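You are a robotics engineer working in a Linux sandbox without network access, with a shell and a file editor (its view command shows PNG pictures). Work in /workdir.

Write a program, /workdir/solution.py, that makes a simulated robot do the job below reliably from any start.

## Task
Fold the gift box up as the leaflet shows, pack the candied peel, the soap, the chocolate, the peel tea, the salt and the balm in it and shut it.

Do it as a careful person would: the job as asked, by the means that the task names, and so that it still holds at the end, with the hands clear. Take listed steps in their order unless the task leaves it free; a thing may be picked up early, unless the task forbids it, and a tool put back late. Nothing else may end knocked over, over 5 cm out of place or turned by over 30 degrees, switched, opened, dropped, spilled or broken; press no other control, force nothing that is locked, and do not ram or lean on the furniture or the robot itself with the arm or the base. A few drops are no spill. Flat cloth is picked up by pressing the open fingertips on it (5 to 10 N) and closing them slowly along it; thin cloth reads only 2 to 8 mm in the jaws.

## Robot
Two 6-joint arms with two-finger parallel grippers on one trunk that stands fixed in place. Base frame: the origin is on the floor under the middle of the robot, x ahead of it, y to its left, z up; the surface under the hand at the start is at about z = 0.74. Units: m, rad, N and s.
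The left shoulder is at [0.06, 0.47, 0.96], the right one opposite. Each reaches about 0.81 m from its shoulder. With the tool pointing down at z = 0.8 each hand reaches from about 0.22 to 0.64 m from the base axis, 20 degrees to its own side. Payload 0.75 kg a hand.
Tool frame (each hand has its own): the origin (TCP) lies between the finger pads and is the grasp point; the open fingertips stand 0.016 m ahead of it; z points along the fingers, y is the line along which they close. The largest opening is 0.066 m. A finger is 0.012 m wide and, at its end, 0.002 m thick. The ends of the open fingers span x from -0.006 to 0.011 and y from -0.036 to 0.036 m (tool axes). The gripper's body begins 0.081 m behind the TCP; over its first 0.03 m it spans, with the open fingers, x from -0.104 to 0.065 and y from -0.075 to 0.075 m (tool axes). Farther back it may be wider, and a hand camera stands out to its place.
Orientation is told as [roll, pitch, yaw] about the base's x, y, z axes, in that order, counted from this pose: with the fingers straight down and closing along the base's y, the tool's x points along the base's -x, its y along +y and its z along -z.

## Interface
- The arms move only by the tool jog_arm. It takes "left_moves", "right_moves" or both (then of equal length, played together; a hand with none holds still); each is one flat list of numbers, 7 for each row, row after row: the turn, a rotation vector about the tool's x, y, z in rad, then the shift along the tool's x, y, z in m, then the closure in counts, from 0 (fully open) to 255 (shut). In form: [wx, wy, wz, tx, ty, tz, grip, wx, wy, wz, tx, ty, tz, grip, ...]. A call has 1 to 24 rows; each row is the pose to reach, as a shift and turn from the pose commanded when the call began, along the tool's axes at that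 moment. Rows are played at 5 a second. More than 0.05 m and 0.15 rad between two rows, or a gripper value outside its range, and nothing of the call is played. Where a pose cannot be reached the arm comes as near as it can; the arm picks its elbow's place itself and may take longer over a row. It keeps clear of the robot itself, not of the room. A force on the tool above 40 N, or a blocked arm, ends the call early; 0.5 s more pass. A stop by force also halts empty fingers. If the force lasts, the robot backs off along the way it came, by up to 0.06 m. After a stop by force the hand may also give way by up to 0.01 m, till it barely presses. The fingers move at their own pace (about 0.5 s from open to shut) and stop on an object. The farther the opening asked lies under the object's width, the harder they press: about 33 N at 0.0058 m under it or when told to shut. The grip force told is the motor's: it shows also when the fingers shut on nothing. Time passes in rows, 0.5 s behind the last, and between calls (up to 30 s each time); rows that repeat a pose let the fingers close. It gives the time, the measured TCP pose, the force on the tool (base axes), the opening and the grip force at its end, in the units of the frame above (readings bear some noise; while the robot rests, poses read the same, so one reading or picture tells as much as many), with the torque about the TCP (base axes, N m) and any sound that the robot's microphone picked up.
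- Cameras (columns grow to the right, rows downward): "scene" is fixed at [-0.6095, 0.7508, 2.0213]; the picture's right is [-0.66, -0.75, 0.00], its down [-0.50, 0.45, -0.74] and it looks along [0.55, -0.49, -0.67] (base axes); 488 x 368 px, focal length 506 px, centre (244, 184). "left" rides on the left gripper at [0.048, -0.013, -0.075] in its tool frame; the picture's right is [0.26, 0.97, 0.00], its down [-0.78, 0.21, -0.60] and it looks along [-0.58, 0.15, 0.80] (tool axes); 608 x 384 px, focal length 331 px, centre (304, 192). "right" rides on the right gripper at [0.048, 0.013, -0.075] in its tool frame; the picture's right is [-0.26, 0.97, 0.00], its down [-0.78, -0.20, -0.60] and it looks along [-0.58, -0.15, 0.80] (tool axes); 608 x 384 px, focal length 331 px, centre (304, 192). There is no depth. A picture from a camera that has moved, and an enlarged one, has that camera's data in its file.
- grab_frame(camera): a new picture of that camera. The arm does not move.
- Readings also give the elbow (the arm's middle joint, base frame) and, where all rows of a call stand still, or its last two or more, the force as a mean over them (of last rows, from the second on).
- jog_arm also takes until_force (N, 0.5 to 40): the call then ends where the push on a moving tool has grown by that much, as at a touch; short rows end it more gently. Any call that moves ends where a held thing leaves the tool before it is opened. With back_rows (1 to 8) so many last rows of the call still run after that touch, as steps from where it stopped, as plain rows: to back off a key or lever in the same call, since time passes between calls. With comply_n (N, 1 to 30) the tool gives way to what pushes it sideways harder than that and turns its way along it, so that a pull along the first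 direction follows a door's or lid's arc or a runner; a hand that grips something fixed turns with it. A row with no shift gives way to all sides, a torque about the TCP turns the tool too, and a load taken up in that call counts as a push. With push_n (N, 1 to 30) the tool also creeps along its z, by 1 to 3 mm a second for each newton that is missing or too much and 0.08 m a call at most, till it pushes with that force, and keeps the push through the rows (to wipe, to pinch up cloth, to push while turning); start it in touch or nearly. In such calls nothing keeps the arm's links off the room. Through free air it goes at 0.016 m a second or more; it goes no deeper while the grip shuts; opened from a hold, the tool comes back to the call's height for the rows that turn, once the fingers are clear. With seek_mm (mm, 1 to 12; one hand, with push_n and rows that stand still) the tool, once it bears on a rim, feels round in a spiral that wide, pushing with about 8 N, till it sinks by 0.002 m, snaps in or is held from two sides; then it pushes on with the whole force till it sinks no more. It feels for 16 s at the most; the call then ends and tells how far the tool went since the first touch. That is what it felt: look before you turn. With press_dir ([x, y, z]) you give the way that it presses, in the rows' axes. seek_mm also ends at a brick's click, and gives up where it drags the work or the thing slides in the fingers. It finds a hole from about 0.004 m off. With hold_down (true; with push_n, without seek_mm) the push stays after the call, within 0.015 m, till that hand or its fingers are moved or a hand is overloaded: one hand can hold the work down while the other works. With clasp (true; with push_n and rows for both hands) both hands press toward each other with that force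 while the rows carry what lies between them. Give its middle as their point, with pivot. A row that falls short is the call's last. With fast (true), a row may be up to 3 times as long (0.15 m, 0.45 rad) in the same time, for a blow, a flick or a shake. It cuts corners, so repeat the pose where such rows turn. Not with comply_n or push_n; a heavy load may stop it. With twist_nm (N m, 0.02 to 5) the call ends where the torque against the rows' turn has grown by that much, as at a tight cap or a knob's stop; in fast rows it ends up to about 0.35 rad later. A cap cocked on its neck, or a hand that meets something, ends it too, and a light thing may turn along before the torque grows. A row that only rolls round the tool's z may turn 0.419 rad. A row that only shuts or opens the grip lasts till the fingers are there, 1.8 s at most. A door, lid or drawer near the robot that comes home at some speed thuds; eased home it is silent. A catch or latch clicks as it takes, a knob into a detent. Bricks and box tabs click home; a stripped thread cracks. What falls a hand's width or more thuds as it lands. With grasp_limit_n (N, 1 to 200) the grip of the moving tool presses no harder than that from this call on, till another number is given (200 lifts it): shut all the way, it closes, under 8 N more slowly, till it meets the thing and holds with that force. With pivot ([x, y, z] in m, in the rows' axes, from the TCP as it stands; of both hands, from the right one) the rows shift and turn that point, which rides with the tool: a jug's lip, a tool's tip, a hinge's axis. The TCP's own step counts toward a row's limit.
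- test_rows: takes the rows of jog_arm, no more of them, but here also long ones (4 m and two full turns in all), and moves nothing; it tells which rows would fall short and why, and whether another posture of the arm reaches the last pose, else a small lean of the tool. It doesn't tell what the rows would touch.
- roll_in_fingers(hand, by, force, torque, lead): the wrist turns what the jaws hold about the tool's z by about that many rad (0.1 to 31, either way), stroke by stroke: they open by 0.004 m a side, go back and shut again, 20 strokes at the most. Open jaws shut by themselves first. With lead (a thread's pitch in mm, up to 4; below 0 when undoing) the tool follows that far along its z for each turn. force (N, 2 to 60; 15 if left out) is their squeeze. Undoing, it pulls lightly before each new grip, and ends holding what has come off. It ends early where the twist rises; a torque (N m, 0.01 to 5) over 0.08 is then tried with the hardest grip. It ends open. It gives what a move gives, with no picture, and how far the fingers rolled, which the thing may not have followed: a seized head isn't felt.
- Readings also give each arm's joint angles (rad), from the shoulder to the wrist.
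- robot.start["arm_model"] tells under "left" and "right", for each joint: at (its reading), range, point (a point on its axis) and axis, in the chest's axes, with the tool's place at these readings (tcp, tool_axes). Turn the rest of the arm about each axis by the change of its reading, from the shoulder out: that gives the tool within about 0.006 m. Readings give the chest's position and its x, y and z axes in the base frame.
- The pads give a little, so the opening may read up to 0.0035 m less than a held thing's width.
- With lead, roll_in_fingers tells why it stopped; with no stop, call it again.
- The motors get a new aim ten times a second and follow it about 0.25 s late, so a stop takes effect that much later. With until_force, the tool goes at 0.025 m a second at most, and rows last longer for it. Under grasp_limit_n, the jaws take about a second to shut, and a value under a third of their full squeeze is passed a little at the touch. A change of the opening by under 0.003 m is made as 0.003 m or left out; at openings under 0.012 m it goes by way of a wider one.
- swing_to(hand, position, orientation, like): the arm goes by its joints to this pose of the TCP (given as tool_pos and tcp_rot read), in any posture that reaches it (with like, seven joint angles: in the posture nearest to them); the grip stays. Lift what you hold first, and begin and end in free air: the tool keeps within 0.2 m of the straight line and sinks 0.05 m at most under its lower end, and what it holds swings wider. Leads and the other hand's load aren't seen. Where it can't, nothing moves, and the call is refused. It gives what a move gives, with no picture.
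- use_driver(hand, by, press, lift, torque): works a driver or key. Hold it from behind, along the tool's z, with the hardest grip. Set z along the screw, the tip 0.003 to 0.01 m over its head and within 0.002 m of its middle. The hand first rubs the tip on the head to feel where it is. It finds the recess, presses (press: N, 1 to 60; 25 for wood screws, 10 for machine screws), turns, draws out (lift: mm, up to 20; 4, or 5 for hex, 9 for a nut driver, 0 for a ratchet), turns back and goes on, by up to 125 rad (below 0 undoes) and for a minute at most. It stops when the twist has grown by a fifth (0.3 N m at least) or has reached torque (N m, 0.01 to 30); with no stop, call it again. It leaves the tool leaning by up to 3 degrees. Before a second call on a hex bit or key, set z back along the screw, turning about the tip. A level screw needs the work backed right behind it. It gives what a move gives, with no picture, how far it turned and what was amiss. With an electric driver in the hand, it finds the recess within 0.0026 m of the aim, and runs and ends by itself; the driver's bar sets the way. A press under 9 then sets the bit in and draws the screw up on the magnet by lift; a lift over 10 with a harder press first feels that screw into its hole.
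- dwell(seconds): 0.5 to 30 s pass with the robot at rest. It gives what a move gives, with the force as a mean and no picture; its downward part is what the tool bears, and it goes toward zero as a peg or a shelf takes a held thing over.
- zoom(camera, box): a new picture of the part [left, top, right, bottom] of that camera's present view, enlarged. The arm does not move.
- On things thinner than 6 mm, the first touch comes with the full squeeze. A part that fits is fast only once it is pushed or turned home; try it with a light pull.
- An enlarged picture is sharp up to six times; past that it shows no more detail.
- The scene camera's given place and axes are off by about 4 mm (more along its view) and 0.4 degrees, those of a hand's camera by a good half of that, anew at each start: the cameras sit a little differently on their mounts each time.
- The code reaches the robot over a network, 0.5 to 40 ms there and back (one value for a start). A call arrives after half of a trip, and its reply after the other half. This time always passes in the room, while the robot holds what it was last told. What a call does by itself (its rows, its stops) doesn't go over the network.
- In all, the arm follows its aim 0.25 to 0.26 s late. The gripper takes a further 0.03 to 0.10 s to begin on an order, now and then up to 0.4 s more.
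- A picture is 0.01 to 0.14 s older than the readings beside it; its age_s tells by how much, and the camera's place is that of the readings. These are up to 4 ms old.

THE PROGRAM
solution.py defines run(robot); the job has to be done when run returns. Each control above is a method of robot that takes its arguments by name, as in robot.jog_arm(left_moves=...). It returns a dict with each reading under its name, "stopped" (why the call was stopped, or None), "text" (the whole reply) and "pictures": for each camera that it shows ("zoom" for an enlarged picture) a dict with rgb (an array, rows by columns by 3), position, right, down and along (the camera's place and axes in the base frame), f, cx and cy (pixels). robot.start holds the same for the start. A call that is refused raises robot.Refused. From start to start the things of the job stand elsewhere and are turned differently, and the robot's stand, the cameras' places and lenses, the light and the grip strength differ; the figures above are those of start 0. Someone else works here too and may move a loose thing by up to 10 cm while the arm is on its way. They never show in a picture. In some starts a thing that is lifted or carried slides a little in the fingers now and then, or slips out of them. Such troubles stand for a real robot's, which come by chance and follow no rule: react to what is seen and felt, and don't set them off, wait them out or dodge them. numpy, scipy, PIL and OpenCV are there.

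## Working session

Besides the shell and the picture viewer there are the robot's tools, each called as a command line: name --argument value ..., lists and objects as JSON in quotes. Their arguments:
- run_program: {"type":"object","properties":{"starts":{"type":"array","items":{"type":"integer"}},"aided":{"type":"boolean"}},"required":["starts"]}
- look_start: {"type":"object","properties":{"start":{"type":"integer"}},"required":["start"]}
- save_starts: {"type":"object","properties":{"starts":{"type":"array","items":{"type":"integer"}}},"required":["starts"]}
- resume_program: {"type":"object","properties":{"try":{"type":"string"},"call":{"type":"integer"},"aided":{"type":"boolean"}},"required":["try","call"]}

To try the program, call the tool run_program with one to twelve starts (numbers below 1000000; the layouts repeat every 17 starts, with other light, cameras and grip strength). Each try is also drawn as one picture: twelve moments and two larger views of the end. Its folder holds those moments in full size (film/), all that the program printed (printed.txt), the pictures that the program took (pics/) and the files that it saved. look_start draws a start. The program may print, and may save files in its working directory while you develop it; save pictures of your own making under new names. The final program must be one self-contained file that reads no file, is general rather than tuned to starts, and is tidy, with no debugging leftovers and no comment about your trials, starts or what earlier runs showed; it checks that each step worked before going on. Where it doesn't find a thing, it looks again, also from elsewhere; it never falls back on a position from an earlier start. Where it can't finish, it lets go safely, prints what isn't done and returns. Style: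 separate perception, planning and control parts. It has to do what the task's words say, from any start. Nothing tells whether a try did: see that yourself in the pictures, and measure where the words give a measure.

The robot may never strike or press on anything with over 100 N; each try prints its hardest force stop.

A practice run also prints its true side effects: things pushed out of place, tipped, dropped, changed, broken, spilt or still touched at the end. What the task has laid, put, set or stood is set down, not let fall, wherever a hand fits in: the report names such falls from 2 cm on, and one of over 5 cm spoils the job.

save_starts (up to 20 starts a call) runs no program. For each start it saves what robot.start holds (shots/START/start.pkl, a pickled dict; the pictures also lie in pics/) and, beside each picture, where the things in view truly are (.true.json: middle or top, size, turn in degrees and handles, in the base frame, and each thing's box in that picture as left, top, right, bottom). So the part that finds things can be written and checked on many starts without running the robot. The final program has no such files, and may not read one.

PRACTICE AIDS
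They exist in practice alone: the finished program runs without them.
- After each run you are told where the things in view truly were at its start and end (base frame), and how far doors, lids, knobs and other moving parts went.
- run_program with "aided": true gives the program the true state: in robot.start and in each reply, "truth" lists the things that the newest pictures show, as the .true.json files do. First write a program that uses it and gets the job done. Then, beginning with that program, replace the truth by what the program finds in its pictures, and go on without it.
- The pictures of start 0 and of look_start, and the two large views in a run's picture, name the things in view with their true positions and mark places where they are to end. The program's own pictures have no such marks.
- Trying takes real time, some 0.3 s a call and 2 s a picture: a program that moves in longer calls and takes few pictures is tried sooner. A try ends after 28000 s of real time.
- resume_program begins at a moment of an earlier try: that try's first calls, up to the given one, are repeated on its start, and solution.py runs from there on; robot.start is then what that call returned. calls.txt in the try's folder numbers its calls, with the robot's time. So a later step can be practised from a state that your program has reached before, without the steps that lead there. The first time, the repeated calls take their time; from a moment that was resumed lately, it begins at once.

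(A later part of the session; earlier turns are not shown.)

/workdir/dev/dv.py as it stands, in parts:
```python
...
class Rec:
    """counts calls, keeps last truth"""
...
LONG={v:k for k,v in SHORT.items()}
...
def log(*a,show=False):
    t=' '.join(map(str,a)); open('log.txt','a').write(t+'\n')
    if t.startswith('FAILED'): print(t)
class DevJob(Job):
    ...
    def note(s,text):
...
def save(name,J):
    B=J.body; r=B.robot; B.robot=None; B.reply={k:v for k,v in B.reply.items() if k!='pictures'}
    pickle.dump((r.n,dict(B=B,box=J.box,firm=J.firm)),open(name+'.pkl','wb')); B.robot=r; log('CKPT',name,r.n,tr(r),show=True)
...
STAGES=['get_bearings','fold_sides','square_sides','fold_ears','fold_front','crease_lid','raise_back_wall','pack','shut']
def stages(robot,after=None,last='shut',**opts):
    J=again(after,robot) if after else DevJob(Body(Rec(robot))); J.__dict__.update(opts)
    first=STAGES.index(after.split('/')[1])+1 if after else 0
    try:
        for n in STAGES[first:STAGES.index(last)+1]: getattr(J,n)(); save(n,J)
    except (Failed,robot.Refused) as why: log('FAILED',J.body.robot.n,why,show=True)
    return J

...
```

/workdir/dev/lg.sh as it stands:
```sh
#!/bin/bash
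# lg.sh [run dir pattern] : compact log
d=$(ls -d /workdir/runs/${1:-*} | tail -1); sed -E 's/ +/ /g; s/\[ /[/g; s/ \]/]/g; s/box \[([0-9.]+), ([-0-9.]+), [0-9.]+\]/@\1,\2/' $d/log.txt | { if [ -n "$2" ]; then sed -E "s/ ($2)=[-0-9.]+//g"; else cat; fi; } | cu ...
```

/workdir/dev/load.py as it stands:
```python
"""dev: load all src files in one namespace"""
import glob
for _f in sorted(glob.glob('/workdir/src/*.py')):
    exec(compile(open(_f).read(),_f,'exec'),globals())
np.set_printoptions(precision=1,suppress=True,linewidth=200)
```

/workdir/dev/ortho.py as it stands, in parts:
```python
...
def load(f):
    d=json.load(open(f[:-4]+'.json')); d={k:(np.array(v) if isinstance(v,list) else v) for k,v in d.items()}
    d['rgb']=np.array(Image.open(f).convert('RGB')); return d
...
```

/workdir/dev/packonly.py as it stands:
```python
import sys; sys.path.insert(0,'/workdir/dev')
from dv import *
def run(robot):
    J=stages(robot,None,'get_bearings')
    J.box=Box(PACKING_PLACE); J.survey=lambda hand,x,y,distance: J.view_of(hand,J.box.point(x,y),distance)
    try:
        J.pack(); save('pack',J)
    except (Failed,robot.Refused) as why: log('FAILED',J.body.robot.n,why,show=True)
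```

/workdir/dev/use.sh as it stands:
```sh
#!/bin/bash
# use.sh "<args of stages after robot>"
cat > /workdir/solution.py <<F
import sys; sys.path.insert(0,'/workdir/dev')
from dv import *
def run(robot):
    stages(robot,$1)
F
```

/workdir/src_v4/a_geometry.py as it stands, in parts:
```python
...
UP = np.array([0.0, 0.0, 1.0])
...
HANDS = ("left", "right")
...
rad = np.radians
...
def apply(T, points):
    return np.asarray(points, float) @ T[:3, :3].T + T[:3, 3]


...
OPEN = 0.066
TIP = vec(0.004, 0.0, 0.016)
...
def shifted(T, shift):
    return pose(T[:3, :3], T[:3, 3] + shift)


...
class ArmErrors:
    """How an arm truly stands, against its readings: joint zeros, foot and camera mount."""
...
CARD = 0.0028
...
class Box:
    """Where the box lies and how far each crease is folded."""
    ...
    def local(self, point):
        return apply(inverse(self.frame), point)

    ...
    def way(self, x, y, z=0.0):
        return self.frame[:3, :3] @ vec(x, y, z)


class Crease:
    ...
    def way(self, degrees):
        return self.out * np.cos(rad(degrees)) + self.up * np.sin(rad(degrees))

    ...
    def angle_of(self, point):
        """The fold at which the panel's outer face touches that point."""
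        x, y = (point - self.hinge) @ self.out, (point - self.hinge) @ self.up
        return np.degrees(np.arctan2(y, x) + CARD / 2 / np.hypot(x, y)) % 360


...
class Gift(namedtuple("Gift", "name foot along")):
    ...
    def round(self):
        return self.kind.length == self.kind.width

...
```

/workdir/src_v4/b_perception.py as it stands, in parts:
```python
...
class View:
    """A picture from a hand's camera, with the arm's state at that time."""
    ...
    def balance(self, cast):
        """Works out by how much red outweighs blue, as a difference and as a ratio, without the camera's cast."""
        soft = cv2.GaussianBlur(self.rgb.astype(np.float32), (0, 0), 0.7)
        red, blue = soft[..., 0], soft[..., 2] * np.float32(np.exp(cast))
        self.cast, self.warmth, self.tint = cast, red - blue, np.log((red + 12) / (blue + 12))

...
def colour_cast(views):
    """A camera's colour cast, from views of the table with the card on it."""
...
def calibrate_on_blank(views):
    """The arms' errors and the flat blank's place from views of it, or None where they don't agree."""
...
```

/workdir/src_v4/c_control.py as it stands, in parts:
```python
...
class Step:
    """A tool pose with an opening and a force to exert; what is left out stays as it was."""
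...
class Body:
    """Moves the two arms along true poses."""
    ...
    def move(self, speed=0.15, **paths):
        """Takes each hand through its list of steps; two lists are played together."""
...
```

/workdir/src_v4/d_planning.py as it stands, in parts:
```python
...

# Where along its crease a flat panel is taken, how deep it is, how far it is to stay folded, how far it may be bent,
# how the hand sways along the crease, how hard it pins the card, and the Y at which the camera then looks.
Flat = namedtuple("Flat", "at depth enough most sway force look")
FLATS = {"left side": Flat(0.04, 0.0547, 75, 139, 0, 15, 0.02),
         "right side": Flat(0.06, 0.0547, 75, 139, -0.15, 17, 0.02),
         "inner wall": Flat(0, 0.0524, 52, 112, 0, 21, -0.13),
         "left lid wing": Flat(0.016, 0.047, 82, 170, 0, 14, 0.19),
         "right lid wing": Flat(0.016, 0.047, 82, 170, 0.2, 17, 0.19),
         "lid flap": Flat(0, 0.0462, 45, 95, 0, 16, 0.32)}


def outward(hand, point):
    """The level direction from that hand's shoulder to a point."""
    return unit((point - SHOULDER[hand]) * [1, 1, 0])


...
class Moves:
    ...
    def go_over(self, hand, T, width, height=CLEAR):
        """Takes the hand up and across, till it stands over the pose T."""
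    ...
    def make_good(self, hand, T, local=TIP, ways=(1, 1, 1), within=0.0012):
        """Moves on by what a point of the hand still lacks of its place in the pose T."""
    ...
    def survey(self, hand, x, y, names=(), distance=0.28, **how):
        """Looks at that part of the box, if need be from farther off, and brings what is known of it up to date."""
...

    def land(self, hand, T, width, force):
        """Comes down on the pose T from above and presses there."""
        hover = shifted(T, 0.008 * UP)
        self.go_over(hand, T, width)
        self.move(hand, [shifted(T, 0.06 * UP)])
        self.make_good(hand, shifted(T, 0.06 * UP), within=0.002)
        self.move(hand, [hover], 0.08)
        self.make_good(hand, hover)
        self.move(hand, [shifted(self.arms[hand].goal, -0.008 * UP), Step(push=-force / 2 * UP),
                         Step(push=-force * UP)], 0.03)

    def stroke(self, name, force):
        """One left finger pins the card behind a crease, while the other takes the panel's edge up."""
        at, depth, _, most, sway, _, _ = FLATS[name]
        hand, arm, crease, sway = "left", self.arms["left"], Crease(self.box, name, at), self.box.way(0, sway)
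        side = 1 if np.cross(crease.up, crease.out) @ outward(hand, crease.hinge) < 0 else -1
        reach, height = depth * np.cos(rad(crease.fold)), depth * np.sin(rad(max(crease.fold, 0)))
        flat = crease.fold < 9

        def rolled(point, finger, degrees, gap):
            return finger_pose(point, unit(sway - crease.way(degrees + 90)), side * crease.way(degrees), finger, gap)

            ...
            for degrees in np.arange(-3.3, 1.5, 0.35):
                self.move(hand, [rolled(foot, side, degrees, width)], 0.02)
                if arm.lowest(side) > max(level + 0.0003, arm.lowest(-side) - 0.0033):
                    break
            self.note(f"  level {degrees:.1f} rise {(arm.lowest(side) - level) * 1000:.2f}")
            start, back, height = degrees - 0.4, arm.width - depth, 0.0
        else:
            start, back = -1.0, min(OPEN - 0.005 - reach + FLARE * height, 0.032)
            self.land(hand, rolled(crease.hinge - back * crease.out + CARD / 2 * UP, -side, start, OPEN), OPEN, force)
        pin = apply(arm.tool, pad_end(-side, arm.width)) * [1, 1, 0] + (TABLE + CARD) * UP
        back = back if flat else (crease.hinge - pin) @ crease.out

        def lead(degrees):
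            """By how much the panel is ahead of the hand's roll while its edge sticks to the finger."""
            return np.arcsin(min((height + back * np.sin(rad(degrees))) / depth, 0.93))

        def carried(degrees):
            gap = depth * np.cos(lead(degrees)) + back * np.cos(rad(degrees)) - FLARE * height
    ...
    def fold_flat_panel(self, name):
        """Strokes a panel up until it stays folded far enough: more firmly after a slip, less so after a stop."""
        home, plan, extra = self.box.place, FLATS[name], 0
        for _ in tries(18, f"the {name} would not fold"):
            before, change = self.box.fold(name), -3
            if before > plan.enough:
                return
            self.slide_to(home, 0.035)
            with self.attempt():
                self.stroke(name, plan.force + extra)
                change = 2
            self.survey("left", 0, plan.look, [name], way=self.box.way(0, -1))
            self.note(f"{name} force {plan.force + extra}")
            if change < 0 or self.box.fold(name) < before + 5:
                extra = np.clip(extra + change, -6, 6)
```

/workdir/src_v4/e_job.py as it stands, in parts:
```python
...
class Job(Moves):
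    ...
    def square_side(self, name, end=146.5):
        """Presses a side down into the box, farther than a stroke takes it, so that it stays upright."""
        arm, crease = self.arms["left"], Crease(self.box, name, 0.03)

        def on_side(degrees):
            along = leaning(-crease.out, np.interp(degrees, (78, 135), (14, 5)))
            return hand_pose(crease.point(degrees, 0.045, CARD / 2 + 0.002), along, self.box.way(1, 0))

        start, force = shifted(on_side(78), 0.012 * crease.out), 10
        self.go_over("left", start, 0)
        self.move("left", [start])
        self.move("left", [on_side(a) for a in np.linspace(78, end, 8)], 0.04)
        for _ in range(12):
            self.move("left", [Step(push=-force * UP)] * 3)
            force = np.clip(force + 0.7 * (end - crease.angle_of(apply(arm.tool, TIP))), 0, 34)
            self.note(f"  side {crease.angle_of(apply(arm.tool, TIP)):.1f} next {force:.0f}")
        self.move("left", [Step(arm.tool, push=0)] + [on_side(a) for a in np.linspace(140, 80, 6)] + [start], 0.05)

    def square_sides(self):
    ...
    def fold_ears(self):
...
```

View /workdir/m.png

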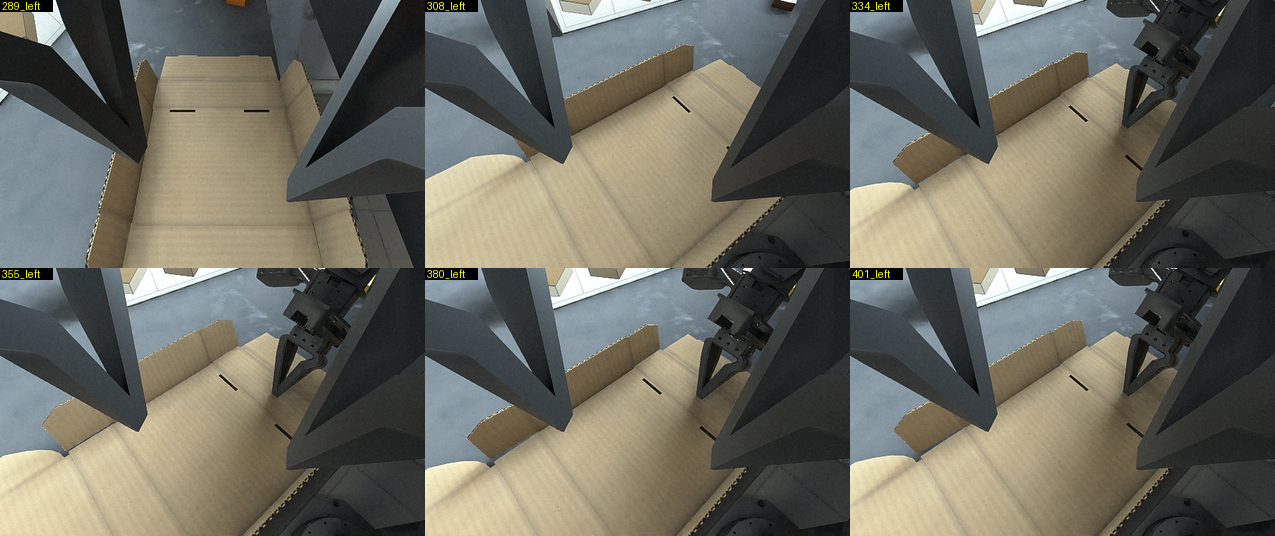

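```bash
cd /workdir && python3 - <<'E'
p='dev/dv.py'; s=open(p).read()
s=s.replace("""        for n in STAGES[first:STAGES.index(last)+1]: getattr(J,n)(); save(n,J)""","""        for n in STAGES[first:STAGES.index(last)+1]:
            if 'loud' in opts: J.verbose=n in opts['loud']
            getattr(J,n)(); save(n,J)""")
open(p,'w').write(s)
p='src/e_job.py'; s=open(p).read()
s=s.replace('''        self.move("left", [start])
        self.move("left", [on_side(a)''','''        self.move("left", [start])
        self.note(f"  beside {self.box.local(apply(arm.tool, TIP)) * 1000}")
        self.move("left", [on_side(a)''')
s=s.replace('''{crease.angle_of(apply(arm.tool, TIP)):.1f} next {force:.0f}")''','''{crease.angle_of(apply(arm.tool, TIP)):.1f} next {force:.0f} {self.box.local(apply(arm.tool, TIP)) * 1000}")''')
open(p,'w').write(s)
E
dev/use.sh "None,'square_sides',loud=['square_sides']"
```

```text
(no output)
```

run_program --starts '[200,202]' --aided true

```text
start 200: the program ran to its end; ended at 925 s after 539 calls; force stops 0; side effects: none; picture: runs/091_start200/film.png
truly, at the start (base frame, m): gift box middle [0.395, 0.057, 0.741], turned -19.0 degrees; candied peel middle [0.309, -0.191, 0.749], turned -110.0 degrees; gift box inside top [0.396, 0.059, 0.743], turned -19.0 degrees; soap middle [0.437, -0.241, 0.749], turned -74.0 degrees; chocolate middle [0.509, -0.238, 0.748], turned -64.0 degrees; peel tea middle [0.384, -0.36, 0.749], turned -59.0 degrees; salt middle [0.473, -0.399, 0.749], turned -68.0 degrees; balm middle [0.543, -0.327, 0.748], turned -88.0 degrees; gift box front wall middle [0.359, -0.046, 0.741], turned to -0.0 degrees (shut 90.0, open 0.0); gift box wall top middle [0.349, -0.075, 0.741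], turned to -0.0 degrees (shut 90.0, open 0.0); gift box left side middle [0.278, 0.098, 0.741], turned to 0.0 degrees (shut 90.0, open 0.0); gift box left front ear middle [0.243, -0.003, 0.741], turned to -0.0 degrees (shut 90.0, open 0.0); gift box inner wall middle [0.339, -0.104, 0.741], turned to -0.0 degrees (shut 90.0, open 0.0); gift box back wall middle [0.431, 0.16, 0.741], turned to -0.0 degrees (shut 90.0, open 0.0); gift box right side middle [0.513, 0.016, 0.741], turned to 0.0 degrees (shut 90.0, open 0.0); gift box right front ear middle [0.477, -0.085, 0.741], turned to -0.0 degrees (shut 90.0, open 0.0)
truly, at the end (base frame, m): gift box middle [0.391, 0.209, 0.742], turned 14.0 degrees; candied peel middle [0.309, -0.191, 0.749], turned -110.0 degrees; gift box inside top [0.391, 0.211, 0.743], turned 14.0 degrees; soap middle [0.437, -0.241, 0.749], turned -74.0 degrees; chocolate middle [0.509, -0.238, 0.748], turned -64.0 degrees; peel tea middle [0.384, -0.36, 0.749], turned -59.0 degrees; salt middle [0.473, -0.399, 0.749], turned -68.0 degrees; balm middle [0.543, -0.327, 0.748], turned -88.0 degrees; gift box back wall middle [0.365, 0.315, 0.742], turned to 0.0 degrees (shut 90.0, open 0.0); gift box left back ear middle [0.265, 0.289, 0.768], turned to -1.1 degrees (shut 90.0, open 0.0); gift box left side middle [0.292, 0.185, 0.769], turned to 77.6 degrees (shut 90.0, open 0.0); gift box right back ear middle [0.482, 0.343, 0.754], turned to 1.1 degrees (shut 90.0, open 0.0); gift box lid middle [0.339, 0.416, 0.742], turned to -0.0 degrees (shut 90.0, open 0.0); gift box right side middle [0.509, 0.239, 0.754], turned to 26.1 degrees (shut 90.0, open 0.0); gift box right lid wing middle [0.449, 0.447, 0.742], turned to 1.2 degrees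 (shut 90.0, open 0.0); gift box left lid wing middle [0.229, 0.392, 0.742], turned to 0.0 degrees (shut 90.0, open 0.0)
truly, parts that move: gift box front wall turns from 90 (shut) to 0 (open) degrees: -0 at the start, -0 to 0.3 on the way, 0.1 at the end; gift box wall top turns from 90 (shut) to 0 (open) degrees: -0 at the start, -0 to -0 on the way, -0 at the end; gift box left side turns from 90 (shut) to 0 (open) degrees: 0 at the start, 0 to 135 on the way, 77.6 at the end; gift box left front ear turns from 90 (shut) to 0 (open) degrees: -0 at the start, -1.3 to -0 on the way, -1.1 at the end; gift box inner wall turns from 90 (shut) to 0 (open) degrees: -0 at the start, -0 to -0 on the way, -0 at the end; gift box back wall turns from 90 (shut) to 0 (open) degrees: -0 at the start, -0 to 1.7 on the way, 0 at the end; gift box right side turns from 90 (shut) to 0 (open) degrees: 0 at the start, -0.1 to 84.1 on the way, 26.1 at the end; gift box right front ear turns from 90 (shut) to 0 (open) degrees: -0 at the start, -0 to 0.1 on the way, 0 at the end
FAILED 539 the right side would not fold

start 202: the program ran to its end; ended at 907 s after 559 calls; force stops 0; side effects: none; picture: runs/091_start202/film.png
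truly, at the start (base frame, m): gift box middle [0.409, 0.053, 0.741], turned -34.0 degrees; candied peel middle [0.326, -0.24, 0.749], turned -54.0 degrees; gift box inside top [0.41, 0.054, 0.743], turned -34.0 degrees; soap middle [0.411, -0.225, 0.749], turned -84.0 degrees; chocolate middle [0.552, -0.191, 0.748], turned -80.0 degrees; peel tea middle [0.384, -0.332, 0.749], turned -71.0 degrees; salt middle [0.457, -0.362, 0.749], turned -79.0 degrees; balm middle [0.539, -0.351, 0.748], turned -91.0 degrees; gift box left front ear middle [0.246, 0.033, 0.741], turned to -0.0 degrees (shut 90.0, open 0.0); gift box left side middle [0.306, 0.122, 0.741], turned to 0.0 degrees (shut 90.0, open 0.0); gift box front wall middle [0.347, -0.038, 0.741], turned to -0.0 degrees (shut 90.0, open 0.0); gift box wall top middle [0.33, -0.063, 0.741], turned to -0.0 degrees (shut 90.0, open 0.0); gift box inner wall middle [0.313, -0.088, 0.741], turned to -0.0 degrees (shut 90.0, open 0.0); gift box left back ear middle [0.366, 0.211, 0.741], turned to 0.0 degrees (shut 90.0, open 0.0); gift box back wall middle [0.47, 0.143, 0.741], turned to -0.0 degrees (shut 90.0, open 0.0); gift box right front ear middle [0.451, -0.106, 0.741], turned to -0.0 degrees (shut 90.0, open 0.0)
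truly, at the end (base frame, m): gift box middle [0.341, 0.195, 0.742], turned 16.0 degrees; candied peel middle [0.326, -0.24, 0.749], turned -54.0 degrees; gift box inside top [0.341, 0.197, 0.743], turned 16.0 degrees; soap middle [0.411, -0.225, 0.749], turned -84.0 degrees; chocolate middle [0.552, -0.191, 0.748], turned -80.0 degrees; peel tea middle [0.384, -0.332, 0.749], turned -71.0 degrees; salt middle [0.457, -0.362, 0.749], turned -79.0 degrees; balm middle [0.539, -0.351, 0.748], turned -91.0 degrees; gift box back wall middle [0.312, 0.3, 0.742], turned to 0.1 degrees (shut 90.0, open 0.0); gift box left back ear middle [0.214, 0.271, 0.768], turned to -1.1 degrees (shut 90.0, open 0.0); gift box right back ear middle [0.431, 0.332, 0.749], turned to 1.3 degrees (shut 90.0, open 0.0); gift box left side middle [0.243, 0.168, 0.769], turned to 78.2 degrees (shut 90.0, open 0.0); gift box lid middle [0.284, 0.401, 0.742], turned to -0.1 degrees (shut 90.0, open 0.0); gift box right side middle [0.46, 0.228, 0.748], turned to 14.6 degrees (shut 90.0, open 0.0); gift box right lid wing middle [0.393, 0.434, 0.742], turned to 1.3 degrees (shut 90.0, open 0.0); gift box left lid wing middle [0.174, 0.374, 0.742], turned to -0.0 degrees (shut 90.0, open 0.0)
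truly, parts that move: gift box left front ear turns from 90 (shut) to 0 (open) degrees: -0 at the start, -2.4 to -0 on the way, -1.1 at the end; gift box left side turns from 90 (shut) to 0 (open) degrees: 0 at the start, 0 to 135.6 on the way, 78.2 at the end; gift box front wall turns from 90 (shut) to 0 (open) degrees: -0 at the start, -0 to 0.2 on the way, 0 at the end; gift box wall top turns from 90 (shut) to 0 (open) degrees: -0 at the start, -0 to -0 on the way, 0 at the end; gift box inner wall turns from 90 (shut) to 0 (open) degrees: -0 at the start, -0 to -0 on the way, -0 at the end; gift box left back ear turns from 90 (shut) to 0 (open) degrees: 0 at the start, -2.4 to 0 on the way, -1.1 at the end; gift box back wall turns from 90 (shut) to 0 (open) degrees: -0 at the start, -0 to 2.2 on the way, 0.1 at the end; gift box right front ear turns from 90 (shut) to 0 (open) degrees: -0 at the start, -0 to 0.2 on the way, 0.2 at the end
FAILED 559 the right side would not fold
```

```bash
cd /workdir; dev/lg.sh 091_start200 'RBE|LBE|RFE|LFE|WT|IW' | grep -v -E "level|touch|paused|rolled|held" | cut -c1-200 | awk '/side 1/{n++; if(n%12>3&&n%12!=0) next} {print}'
```

```text
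CKPT get_bearings 50 @0.395,0.057 y-19 t0 
[92] left side force 15: (407.5,85.0,-19.6) LS=22 sh=0.98 | @0.407,0.086 y-19 t0 LS=23
[111] left side force 15: (410.0,83.4,-19.7) LS=44 sh=0.98 | @0.409,0.085 y-20 t0 LS=42.8
[132] left side force 15: (417.6,79.8,-19.9) LS=81 sh=0.94 | @0.417,0.08 y-20 t0 LS=78.8
[143] gripped: L w=2.1 sq=17 F=5 e=[2. -0.8 -0.4] | 
[179] right side force 17: (376.3,203.5,0.9) RS=14 LS=80 sh=0.98 | @0.376,0.204 y1 t0 RS=15.1 LS=78.3
[198] right side force 17: (369.3,205.2,1.3) RS=36 LS=80 sh=0.97 | @0.369,0.205 y1 t0 RS=30.5 LS=78.1
[214] right side force 17: (360.7,203.5,2.9) RS=45 LS=80 sh=0.94 | @0.36,0.203 y3 t0 RS=17.1 LS=78.1 RW=1.3
[235] right side force 17: (355.5,204.3,3.3) RS=8 LS=80 sh=0.98 | @0.355,0.204 y4 t0 RS=9.5 LS=78.1 RW=1.3
[262] right side force 19: (348.5,204.3,4.3) RS=36 LS=81 sh=0.98 | @0.348,0.204 y4 t0 RS=29.4 LS=78.1 RW=1.3
[292] right side force 19: (384.6,207.3,4.2) RS=50 LS=80 sh=0.97 | @0.384,0.207 y4 t0 RS=47.5 LS=77.8 RW=1.2
[309] right side force 19: (363.4,204.0,6.0) RS=12 LS=79 sh=0.93 | @0.362,0.204 y6 t0 RS=22.1 LS=77.8 RW=1.3
[324] right side force 21: (362.2,204.8,6.2) RS=37 LS=80 sh=0.97 | @0.362,0.205 y6 t0 RS=33.9 LS=77.8 RW=1.3
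[343] right side force 21: (352.3,201.1,7.7) RS=12 LS=80 sh=0.97 | @0.352,0.201 y8 t0 RS=14.7 LS=77.8 RW=1.3
[373] right side force 23: (389.7,208.9,8.0) RS=34 LS=80 sh=0.97 | @0.389,0.209 y8 t0 RS=27.8 LS=77.7 RW=1.3
[395] right side force 23: (379.9,207.2,9.2) RS=12 LS=80 sh=0.98 | @0.379,0.207 y9 t0 RS=14.1 LS=77.7 RW=1.2
[411] right side force 23: (376.0,207.6,9.9) RS=30 LS=80 sh=0.97 | @0.376,0.208 y10 t0 RS=24.2 LS=77.7 RW=1.2
[430] right side force 23: (370.3,206.6,10.7) RS=39 LS=80 sh=0.96 | @0.37,0.206 y11 t0 RS=28.9 LS=77.7 RW=1.2
[448] right side force 23: (362.3,206.7,11.0) RS=13 LS=80 sh=0.98 | @0.362,0.207 y11 t0 RS=14.8 LS=77.7 RW=1.2
[466] right side force 23: (358.7,206.1,11.6) RS=31 LS=80 sh=0.97 | @0.359,0.206 y12 t0 RS=25.7 LS=77.7 RW=1.2
[484] right side force 23: (355.5,204.5,12.1) RS=39 LS=80 sh=0.97 | @0.355,0.204 y12 t0 RS=33.3 LS=77.6 RW=1.2
[509] right side force 23: (344.6,200.6,13.5) RS=12 LS=80 sh=0.97 | @0.344,0.201 y14 t0 RS=14.4 LS=77.6 RW=1.2
[539] right side force 23: (391.4,208.9,13.9) RS=31 LS=79 sh=0.97 | @0.391,0.209 y14 t0 RS=26.1 LS=77.6 RW=1.2
FAILED 539 the right side would not fold
```

```bash
cd /workdir && dev/lg.sh 091_start200 'RBE|LBE|RFE|LFE|WT|IW|LS|RW' | sed -n '14,42p' | cut -c1-150; echo; dev/lg.sh 091_start202 'RBE|LBE|RFE|LFE|WT|IW|LS|RW' | sed -n '1,60p' | cut -c1-150
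```

```text
[143] gripped: L w=2.1 sq=17 F=5 e=[2. -0.8 -0.4] | 
[168] level -2.6 rise 0.48: L w=65.9 sq=0 F=18 e=[-0.3 0.4 0.8] | 
[169] touch: L w=59.8 sq=9 F=18 e=[2.8 -0.5 1.] | 
[171] paused: L w=58.1 sq=7 F=16 e=[-0.5 2.1 -0.7] | 
[173] held 50 back 11.2 grip 52.5: L w=51.0 sq=0 F=21 e=[-1.1 3.5 -3.7] | 
[179] right side force 17: (376.3,203.5,0.9) RS=14 sh=0.98 | @0.376,0.204 y1 t0 RS=15.1
[189] touch: L w=61.0 sq=9 F=22 e=[0.6 0.2 0.3] | 
[192] held 62 back 8.1 grip 49.1: L w=49.8 sq=6 F=19 e=[0.7 2.1 -1.5] | 
[198] right side force 17: (369.3,205.2,1.3) RS=36 sh=0.97 | @0.369,0.205 y1 t0 RS=30.5
[205] touch: L w=62.9 sq=5 F=14 e=[3.7 0.4 1.2] | 
[208] held 97 back 18.6 grip 35.4: L w=33.9 sq=0 F=24 e=[-2.5 2. -2.8] | 
[214] right side force 17: (360.7,203.5,2.9) RS=45 sh=0.94 | @0.36,0.203 y3 t0 RS=17.1
[224] touch: L w=57.4 sq=5 F=19 e=[7.3 0. 1.1] | 
[226] rolled: L w=24.5 sq=0 F=24 e=[0.3 2.5 -2.3] | 
[229] held 139 back 20.9 grip 10.7: L w=8.0 sq=0 F=22 e=[0.3 2.5 -2.6] | 
[235] right side force 17: (355.5,204.3,3.3) RS=8 sh=0.98 | @0.355,0.204 y4 t0 RS=9.5
[251] level -1.9 rise 0.51: L w=65.9 sq=0 F=20 e=[0.3 0.4 1.1] | 
[252] touch: L w=62.6 sq=10 F=22 e=[1. 0.2 0.5] | 
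[254] paused: L w=57.6 sq=7 F=16 e=[-1.1 2.3 -1.] | 
[256] held 50 back 11.2 grip 52.5: L w=53.4 sq=5 F=23 e=[0.1 3.1 -2.8] | 
[262] right side force 19: (348.5,204.3,4.3) RS=36 sh=0.98 | @0.348,0.204 y4 t0 RS=29.4
[283] touch: L w=62.6 sq=8 F=19 e=[0.8 0.1 1.2] | 
[286] held 86 back 15.7 grip 41.2: L w=40.8 sq=1 F=23 e=[1. 2.5 -1.5] | 
[292] right side force 19: (384.6,207.3,4.2) RS=50 sh=0.97 | @0.384,0.207 y4 t0 RS=47.5
[298] touch: L w=58.7 sq=8 F=18 e=[4.6 0.2 1.7] | 
[300] rolled: L w=28.6 sq=0 F=29 e=[-2.9 2.4 -2.5] | 
[303] held 139 back 29.0 grip 16.0: L w=16.0 sq=0 F=27 e=[-1. 2.6 -1.2] | 
[309] right side force 19: (363.4,204.0,6.0) RS=12 sh=0.93 | @0.362,0.204 y6 t0 RS=22.1
[315] touch: L w=56.3 sq=10 F=22 e=[-1.9 -0.2 0.9] | 

CKPT get_bearings 50 @0.409,0.053 y-34 t0 
[83] level -2.2 rise 0.47: L w=65.1 sq=0 F=29 e=[0.3 0. -0.1] | 
[84] touch: L w=59.9 sq=10 F=20 e=[1.3 -0.8 -0.1] | 
[86] paused: L w=59.2 sq=8 F=19 e=[1.3 -1.2 -1.] | 
[88] held 49 back 10.4 grip 52.0: L w=52.5 sq=4 F=23 e=[-0.8 -0. -2.9] | 
[94] left side force 15: (397.1,90.0,-33.8) sh=0.95 | @0.394,0.088 y-34 t0
[105] touch: L w=60.7 sq=7 F=22 e=[0.7 -0.5 0.] | 
[107] held 75 back 13.5 grip 47.1: L w=50.3 sq=7 F=20 e=[-0.5 -0.1 -1.] | 
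[113] left side force 15: (398.9,87.6,-33.9) sh=0.83 | @0.395,0.086 y-34 t0
[120] touch: L w=57.0 sq=1 F=18 e=[2.5 -1.8 -0.] | 
[121] rolled: L w=27.4 sq=0 F=16 e=[2.1 -1.3 -2.5] | 
[124] held 139 back 25.4 grip 13.6: L w=12.9 sq=5 F=23 e=[-1.7 1. -1.8] | 
[130] left side force 15: (405.0,84.9,-33.9) sh=0.80 | @0.401,0.082 y-34 t0
[141] gripped: L w=2.2 sq=16 F=4 e=[0.1 3.5 -1.8] | 
[167] level -1.5 rise 0.97: L w=65.9 sq=0 F=17 e=[-0.2 1. 1.3] | 
[168] touch: L w=61.8 sq=9 F=12 e=[0.9 0.5 0.6] | 
[170] paused: L w=59.2 sq=6 F=15 e=[-2.1 2.6 -0.9] | 
[172] held 50 back 11.2 grip 52.5: L w=52.2 sq=0 F=24 e=[-2.4 3.2 -3.7] | 
[178] right side force 17: (373.0,208.3,1.1) RS=9 sh=0.98 | @0.371,0.206 y1 t0 RS=10.8
[191] touch: L w=60.3 sq=7 F=24 e=[1. 0.4 0.] | 
[194] held 55 back 5.4 grip 49.5: L w=51.4 sq=7 F=24 e=[-1.1 4.4 -1.7] | 
[200] right side force 17: (367.8,209.3,2.3) RS=31 sh=0.97 | @0.366,0.207 y2 t0 RS=27.8
[207] touch: L w=57.7 sq=2 F=13 e=[2.5 0.8 0.9] | 
[210] held 87 back 16.0 grip 41.1: L w=38.1 sq=0 F=19 e=[-2.4 3.1 -3.5] | 
[216] right side force 17: (355.6,207.8,4.3) RS=14 sh=0.97 | @0.354,0.205 y4 t0 RS=16.5
[228] touch: L w=64.4 sq=7 F=18 e=[-0.1 0.3 0.2] | 
[231] held 65 back 11.7 grip 50.9: L w=51.8 sq=4 F=22 e=[0.8 3.8 -2.] | 
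[237] right side force 19: (350.5,209.2,5.3) RS=38 sh=0.97 | @0.349,0.206 y5 t0 RS=34.3
[247] touch: L w=55.9 sq=4 F=15 e=[4.4 1.1 0.8] | 
[249] rolled: L w=31.8 sq=0 F=26 e=[-1.1 3.7 -3.] | 
[252] held 139 back 20.6 grip 10.4: L w=7.4 sq=0 F=24 e=[-0.8 3.8 -3.2] | 
[258] right side force 19: (335.3,206.6,6.4) RS=10 sh=0.97 | @0.333,0.204 y6 t0 RS=12.4
[283] touch: L w=64.8 sq=8 F=20 e=[0.5 0.3 1.6] | 
[286] held 62 back 10.6 grip 51.3: L w=52.5 sq=6 F=24 e=[1. 3.4 -1.] | 
[292] right side force 21: (378.6,213.8,6.7) RS=34 sh=0.97 | @0.377,0.211 y6 t0 RS=31.3
[306] touch: L w=57.3 sq=5 F=17 e=[3.1 0.9 2.] | 
[309] held 92 back 16.9 grip 37.6: L w=34.4 sq=0 F=28 e=[-0.1 2.9 -2.5] | 
[315] right side force 21: (369.1,212.0,7.9) RS=9 sh=0.98 | @0.367,0.209 y7 t0 RS=11.6
[327] touch: L w=63.3 sq=7 F=23 e=[0.5 0.3 1.4] | 
[330] held 58 back 8.6 grip 51.2: L w=55.1 sq=7 F=29 e=[1.8 1.5 -0.2] | 
[336] right side force 23: (369.7,211.3,9.1) RS=37 sh=0.95 | @0.368,0.208 y9 t0 RS=30.7
[347] touch: L w=57.0 sq=4 F=24 e=[5.3 1.3 1.9] | 
[349] rolled: L w=34.4 sq=0 F=27 e=[1.4 3.5 -1.2] | 
[352] held 139 back 21.4 grip 11.0: L w=7.0 sq=0 F=29 e=[0.3 3.8 -2.4] | 
[358] right side force 23: (359.2,207.5,9.9) RS=9 sh=0.97 | @0.357,0.205 y10 t0 RS=11.7
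[379] level -1.5 rise 0.57: L w=65.9 sq=0 F=25 e=[0.6 1.3 1.9] | 
[380] touch: L w=64.4 sq=12 F=26 e=[-0.3 0.3 0.8] | 
[382] paused: L w=59.6 sq=7 F=20 e=[-0.8 1.4 0.3] | 
[384] held 50 back 11.2 grip 52.5: L w=53.3 sq=5 F=28 e=[1. 3.5 -2.3] | 
[390] right side force 23: (351.1,205.7,10.7) RS=33 sh=0.97 | @0.35,0.203 y10 t0 RS=29.5
[399] touch: L w=65.9 sq=7 F=21 e=[2.2 0.7 1.2] | 
[402] held 91 back 17.2 grip 38.7: L w=59.9 sq=7 F=37 e=[3.2 2.3 5.5] | 
[408] right side force 23: (344.8,201.1,12.4) RS=30 sh=0.96 | @0.343,0.198 y12 t0 RS=25.1
[430] touch: L w=62.2 sq=7 F=18 e=[0.7 0.1 1.4] | 
[433] held 78 back 12.9 grip 44.8: L w=43.7 sq=1 F=27 e=[0.7 2.2 -1.9] | 
[439] right side force 23: (382.4,212.2,11.9) RS=47 sh=0.97 | @0.381,0.21 y11 t0 RS=45
[448] touch: L w=61.1 sq=7 F=26 e=[5.1 1.1 1.8] | 
[450] rolled: L w=27.4 sq=0 F=28 e=[0.4 1.6 -1.5] | 
[453] held 139 back 24.8 grip 13.2: L w=11.8 sq=0 F=27 e=[0.6 1.8 -1.6] | 
[459] right side force 23: (369.8,207.7,12.9) RS=12 sh=0.97 | @0.368,0.205 y13 t0 RS=14.6
```

```bash
cd /workdir
python3 - <<'E'
p='src/d_planning.py'; s=open(p).read()
old=s[s.index("# Where along its crease"):s.index("def outward(")]
new='''# Where along its crease a flat panel is taken, how deep it is, how far it is to stay folded, how far it may be bent,
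# how the hand sways along the crease, how hard it pins the card, and where the camera then looks.
Flat = namedtuple("Flat", "at depth enough most sway force look")
FLATS = {"left side": Flat(0.04, 0.0547, 75, 139, 0, 15, (-0.11, 0.0)),
         "right side": Flat(0.06, 0.0547, 75, 139, -0.15, 17, (0.13, 0.0)),
         "inner wall": Flat(0, 0.0524, 52, 112, 0, 21, (0, -0.13)),
         "left lid wing": Flat(0.016, 0.047, 82, 170, 0, 14, (-0.1, 0.17)),
         "right lid wing": Flat(0.016, 0.047, 82, 170, 0.2, 17, (0.12, 0.17)),
         "lid flap": Flat(0, 0.0462, 45, 95, 0, 16, (0, 0.32))}


'''
s=s.replace(old,new)
s=s.replace('self.survey("left", 0, plan.look, [name]','self.survey("left", *plan.look, [name]')
old=s[s.index("    def land("):s.index("    def stroke(")]
new='''    def land(self, hand, T, width, force, aside=0.0):
        """Comes down from above, by `aside` beside the pose T, then goes to that pose and presses there."""
        hover, high = shifted(T, 0.006 * UP), shifted(T, 0.06 * UP + aside)
        self.go_over(hand, high, width)
        self.move(hand, [high])
        self.make_good(hand, high, within=0.002)
        self.move(hand, [shifted(hover, aside), hover], 0.08)
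        self.make_good(hand, hover)
        self.move(hand, [shifted(self.arms[hand].goal, -0.006 * UP), Step(push=-force / 2 * UP),
                         Step(push=-force * UP)], 0.03)

'''
s=s.replace(old,new)
s=s.replace('''            self.land(hand, rolled(crease.hinge - back * crease.out + CARD / 2 * UP, -side, start, OPEN), OPEN, force)
''','''            T = rolled(crease.hinge - back * crease.out + CARD / 2 * UP, -side, start, OPEN)
            self.land(hand, T, OPEN, force, 0.006 * crease.out)
''')
open(p,'w').write(s)
p='dev/dv.py'; s=open(p).read()
s+='''
def load_pic(png):
    d=json.load(open(png[:-4]+'.json')); d={k:(np.array(v) if isinstance(v,list) else v) for k,v in d.items()}; d['rgb']=np.array(Image.open(png).convert('RGB')); return d
def adopt(run,robot,n,box,firm=()):
    """state for resuming a run of the built file"""
    import glob
    robot=Rec(robot); robot.n=n; r=dict(robot.dwell(seconds=0.5)); r['pictures']={h:robot.grab_frame(camera=h)['pictures'][h] for h in HANDS}; robot.start=r
    J=DevJob(Body(robot)); f=f'/workdir/runs/{run}/cal.pkl'
    if os.path.exists(f): cal=pickle.load(open(f,'rb'))
    else:
        fs=sorted(glob.glob(f'/workdir/runs/{run}/pics/*.png'),key=lambda f:int(os.path.basename(f).split('_')[0])); fs=[x for x in fs if not os.path.basename(x).startswith('000')][:14]
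        views=[]; cal={}
        for h in HANDS:
            a=J.arms[h]; vs=[View(load_pic(x),h,a.told_mount,OPEN,a.errors) for x in fs if h in os.path.basename(x)]
            cal[h]=colour_cast(vs); [v.balance(cal[h]) for v in vs]; views+=vs
        cal['e']={h:e.values for h,e in calibrate_on_blank(views)[0].items()}
        with suppress(OSError): pickle.dump(cal,open(f,'wb'))
    for h in HANDS: J.arms[h].cast=cal[h]; J.arms[h].errors=ArmErrors(h,cal['e'][h]); J.arms[h].grip=J.arms[h].width if J.arms[h].width>0.002 else 0.0; J.arms[h].lift=0.0015
    J.box=box; J.firm=firm; return J
def mk(x,y,yaw=0,**a): return Box([x,y,rad(yaw)],{LONG[k]:rad(v) for k,v in a.items()})
'''
open(p,'w').write(s)
E
cat runs/090_start200/pics/334_left.json; ls runs/090_start200/pics | head -8; python3 - <<'E'
import sys; sys.path.insert(0,'/workdir/dev')
from dv import *
import glob
for f in sorted(glob.glob('/workdir/runs/0[78]*/fold_ears.pkl')):
    n,S=pickle.load(open(f,'rb')); print(f[14:27],[round(a.lift*1000,1) for a in S['B'].arms.values()])
E
```

```text
{"position": [0.2814, 0.2861, 0.9981], "right": [0.6837, 0.7294, -0.0223], "down": [0.6186, -0.563, 0.548], "along": [0.3871, -0.3885, -0.8361], "f": 331.0, "cx": 304.0, "cy": 192.0, "age_s": 0.036}000_left.json
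000_left.png
000_right.json
000_right.png
000_scene.json
000_scene.png
006_left.json
006_left.png
075_start0/fo [np.float64(2.3), np.float64(2.2)]
075_start15/f [np.float64(2.3), np.float64(1.6)]
075_start3/fo [np.float64(1.5), np.float64(2.7)]
075_start8/fo [np.float64(2.1), np.float64(2.1)]
087_start6/fo [np.float64(2.4), np.float64(2.2)]
087_start8/fo [np.float64(2.3), np.float64(2.1)]
```

```bash
cd /workdir && sed -i 's/lift=0.0015/lift=0.0022/' dev/dv.py && grep -n grab_frame runs/090_start200/calls.txt | tail -7; cat > solution.py <<'F'
import sys; sys.path.insert(0,'/workdir/dev')
from dv import *
def run(robot):
    J=adopt('090_start200',robot,264,mk(0.368,0.21,0,LS=79,RS=79))
    J.survey('left',0.13,0,['right side'],way=J.box.way(0,-1)); J.note('A')
    J.survey('left',-0.11,0,['left side'],way=J.box.way(0,-1)); J.note('B')
    J.survey('left',0,0.04); J.note('C'); save('fold_sides',J)
    J.verbose=True
    try: J.square_sides()
    except Failed as why: log('FAILED',why)
F
```

```text
230:230 374.1 s grab_frame
250:250 411.2 s grab_frame
268:268 431.5 s grab_frame
292:292 467.3 s grab_frame
312:312 494.1 s grab_frame
336:336 525.2 s grab_frame
356:356 551.7 s grab_frame
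```

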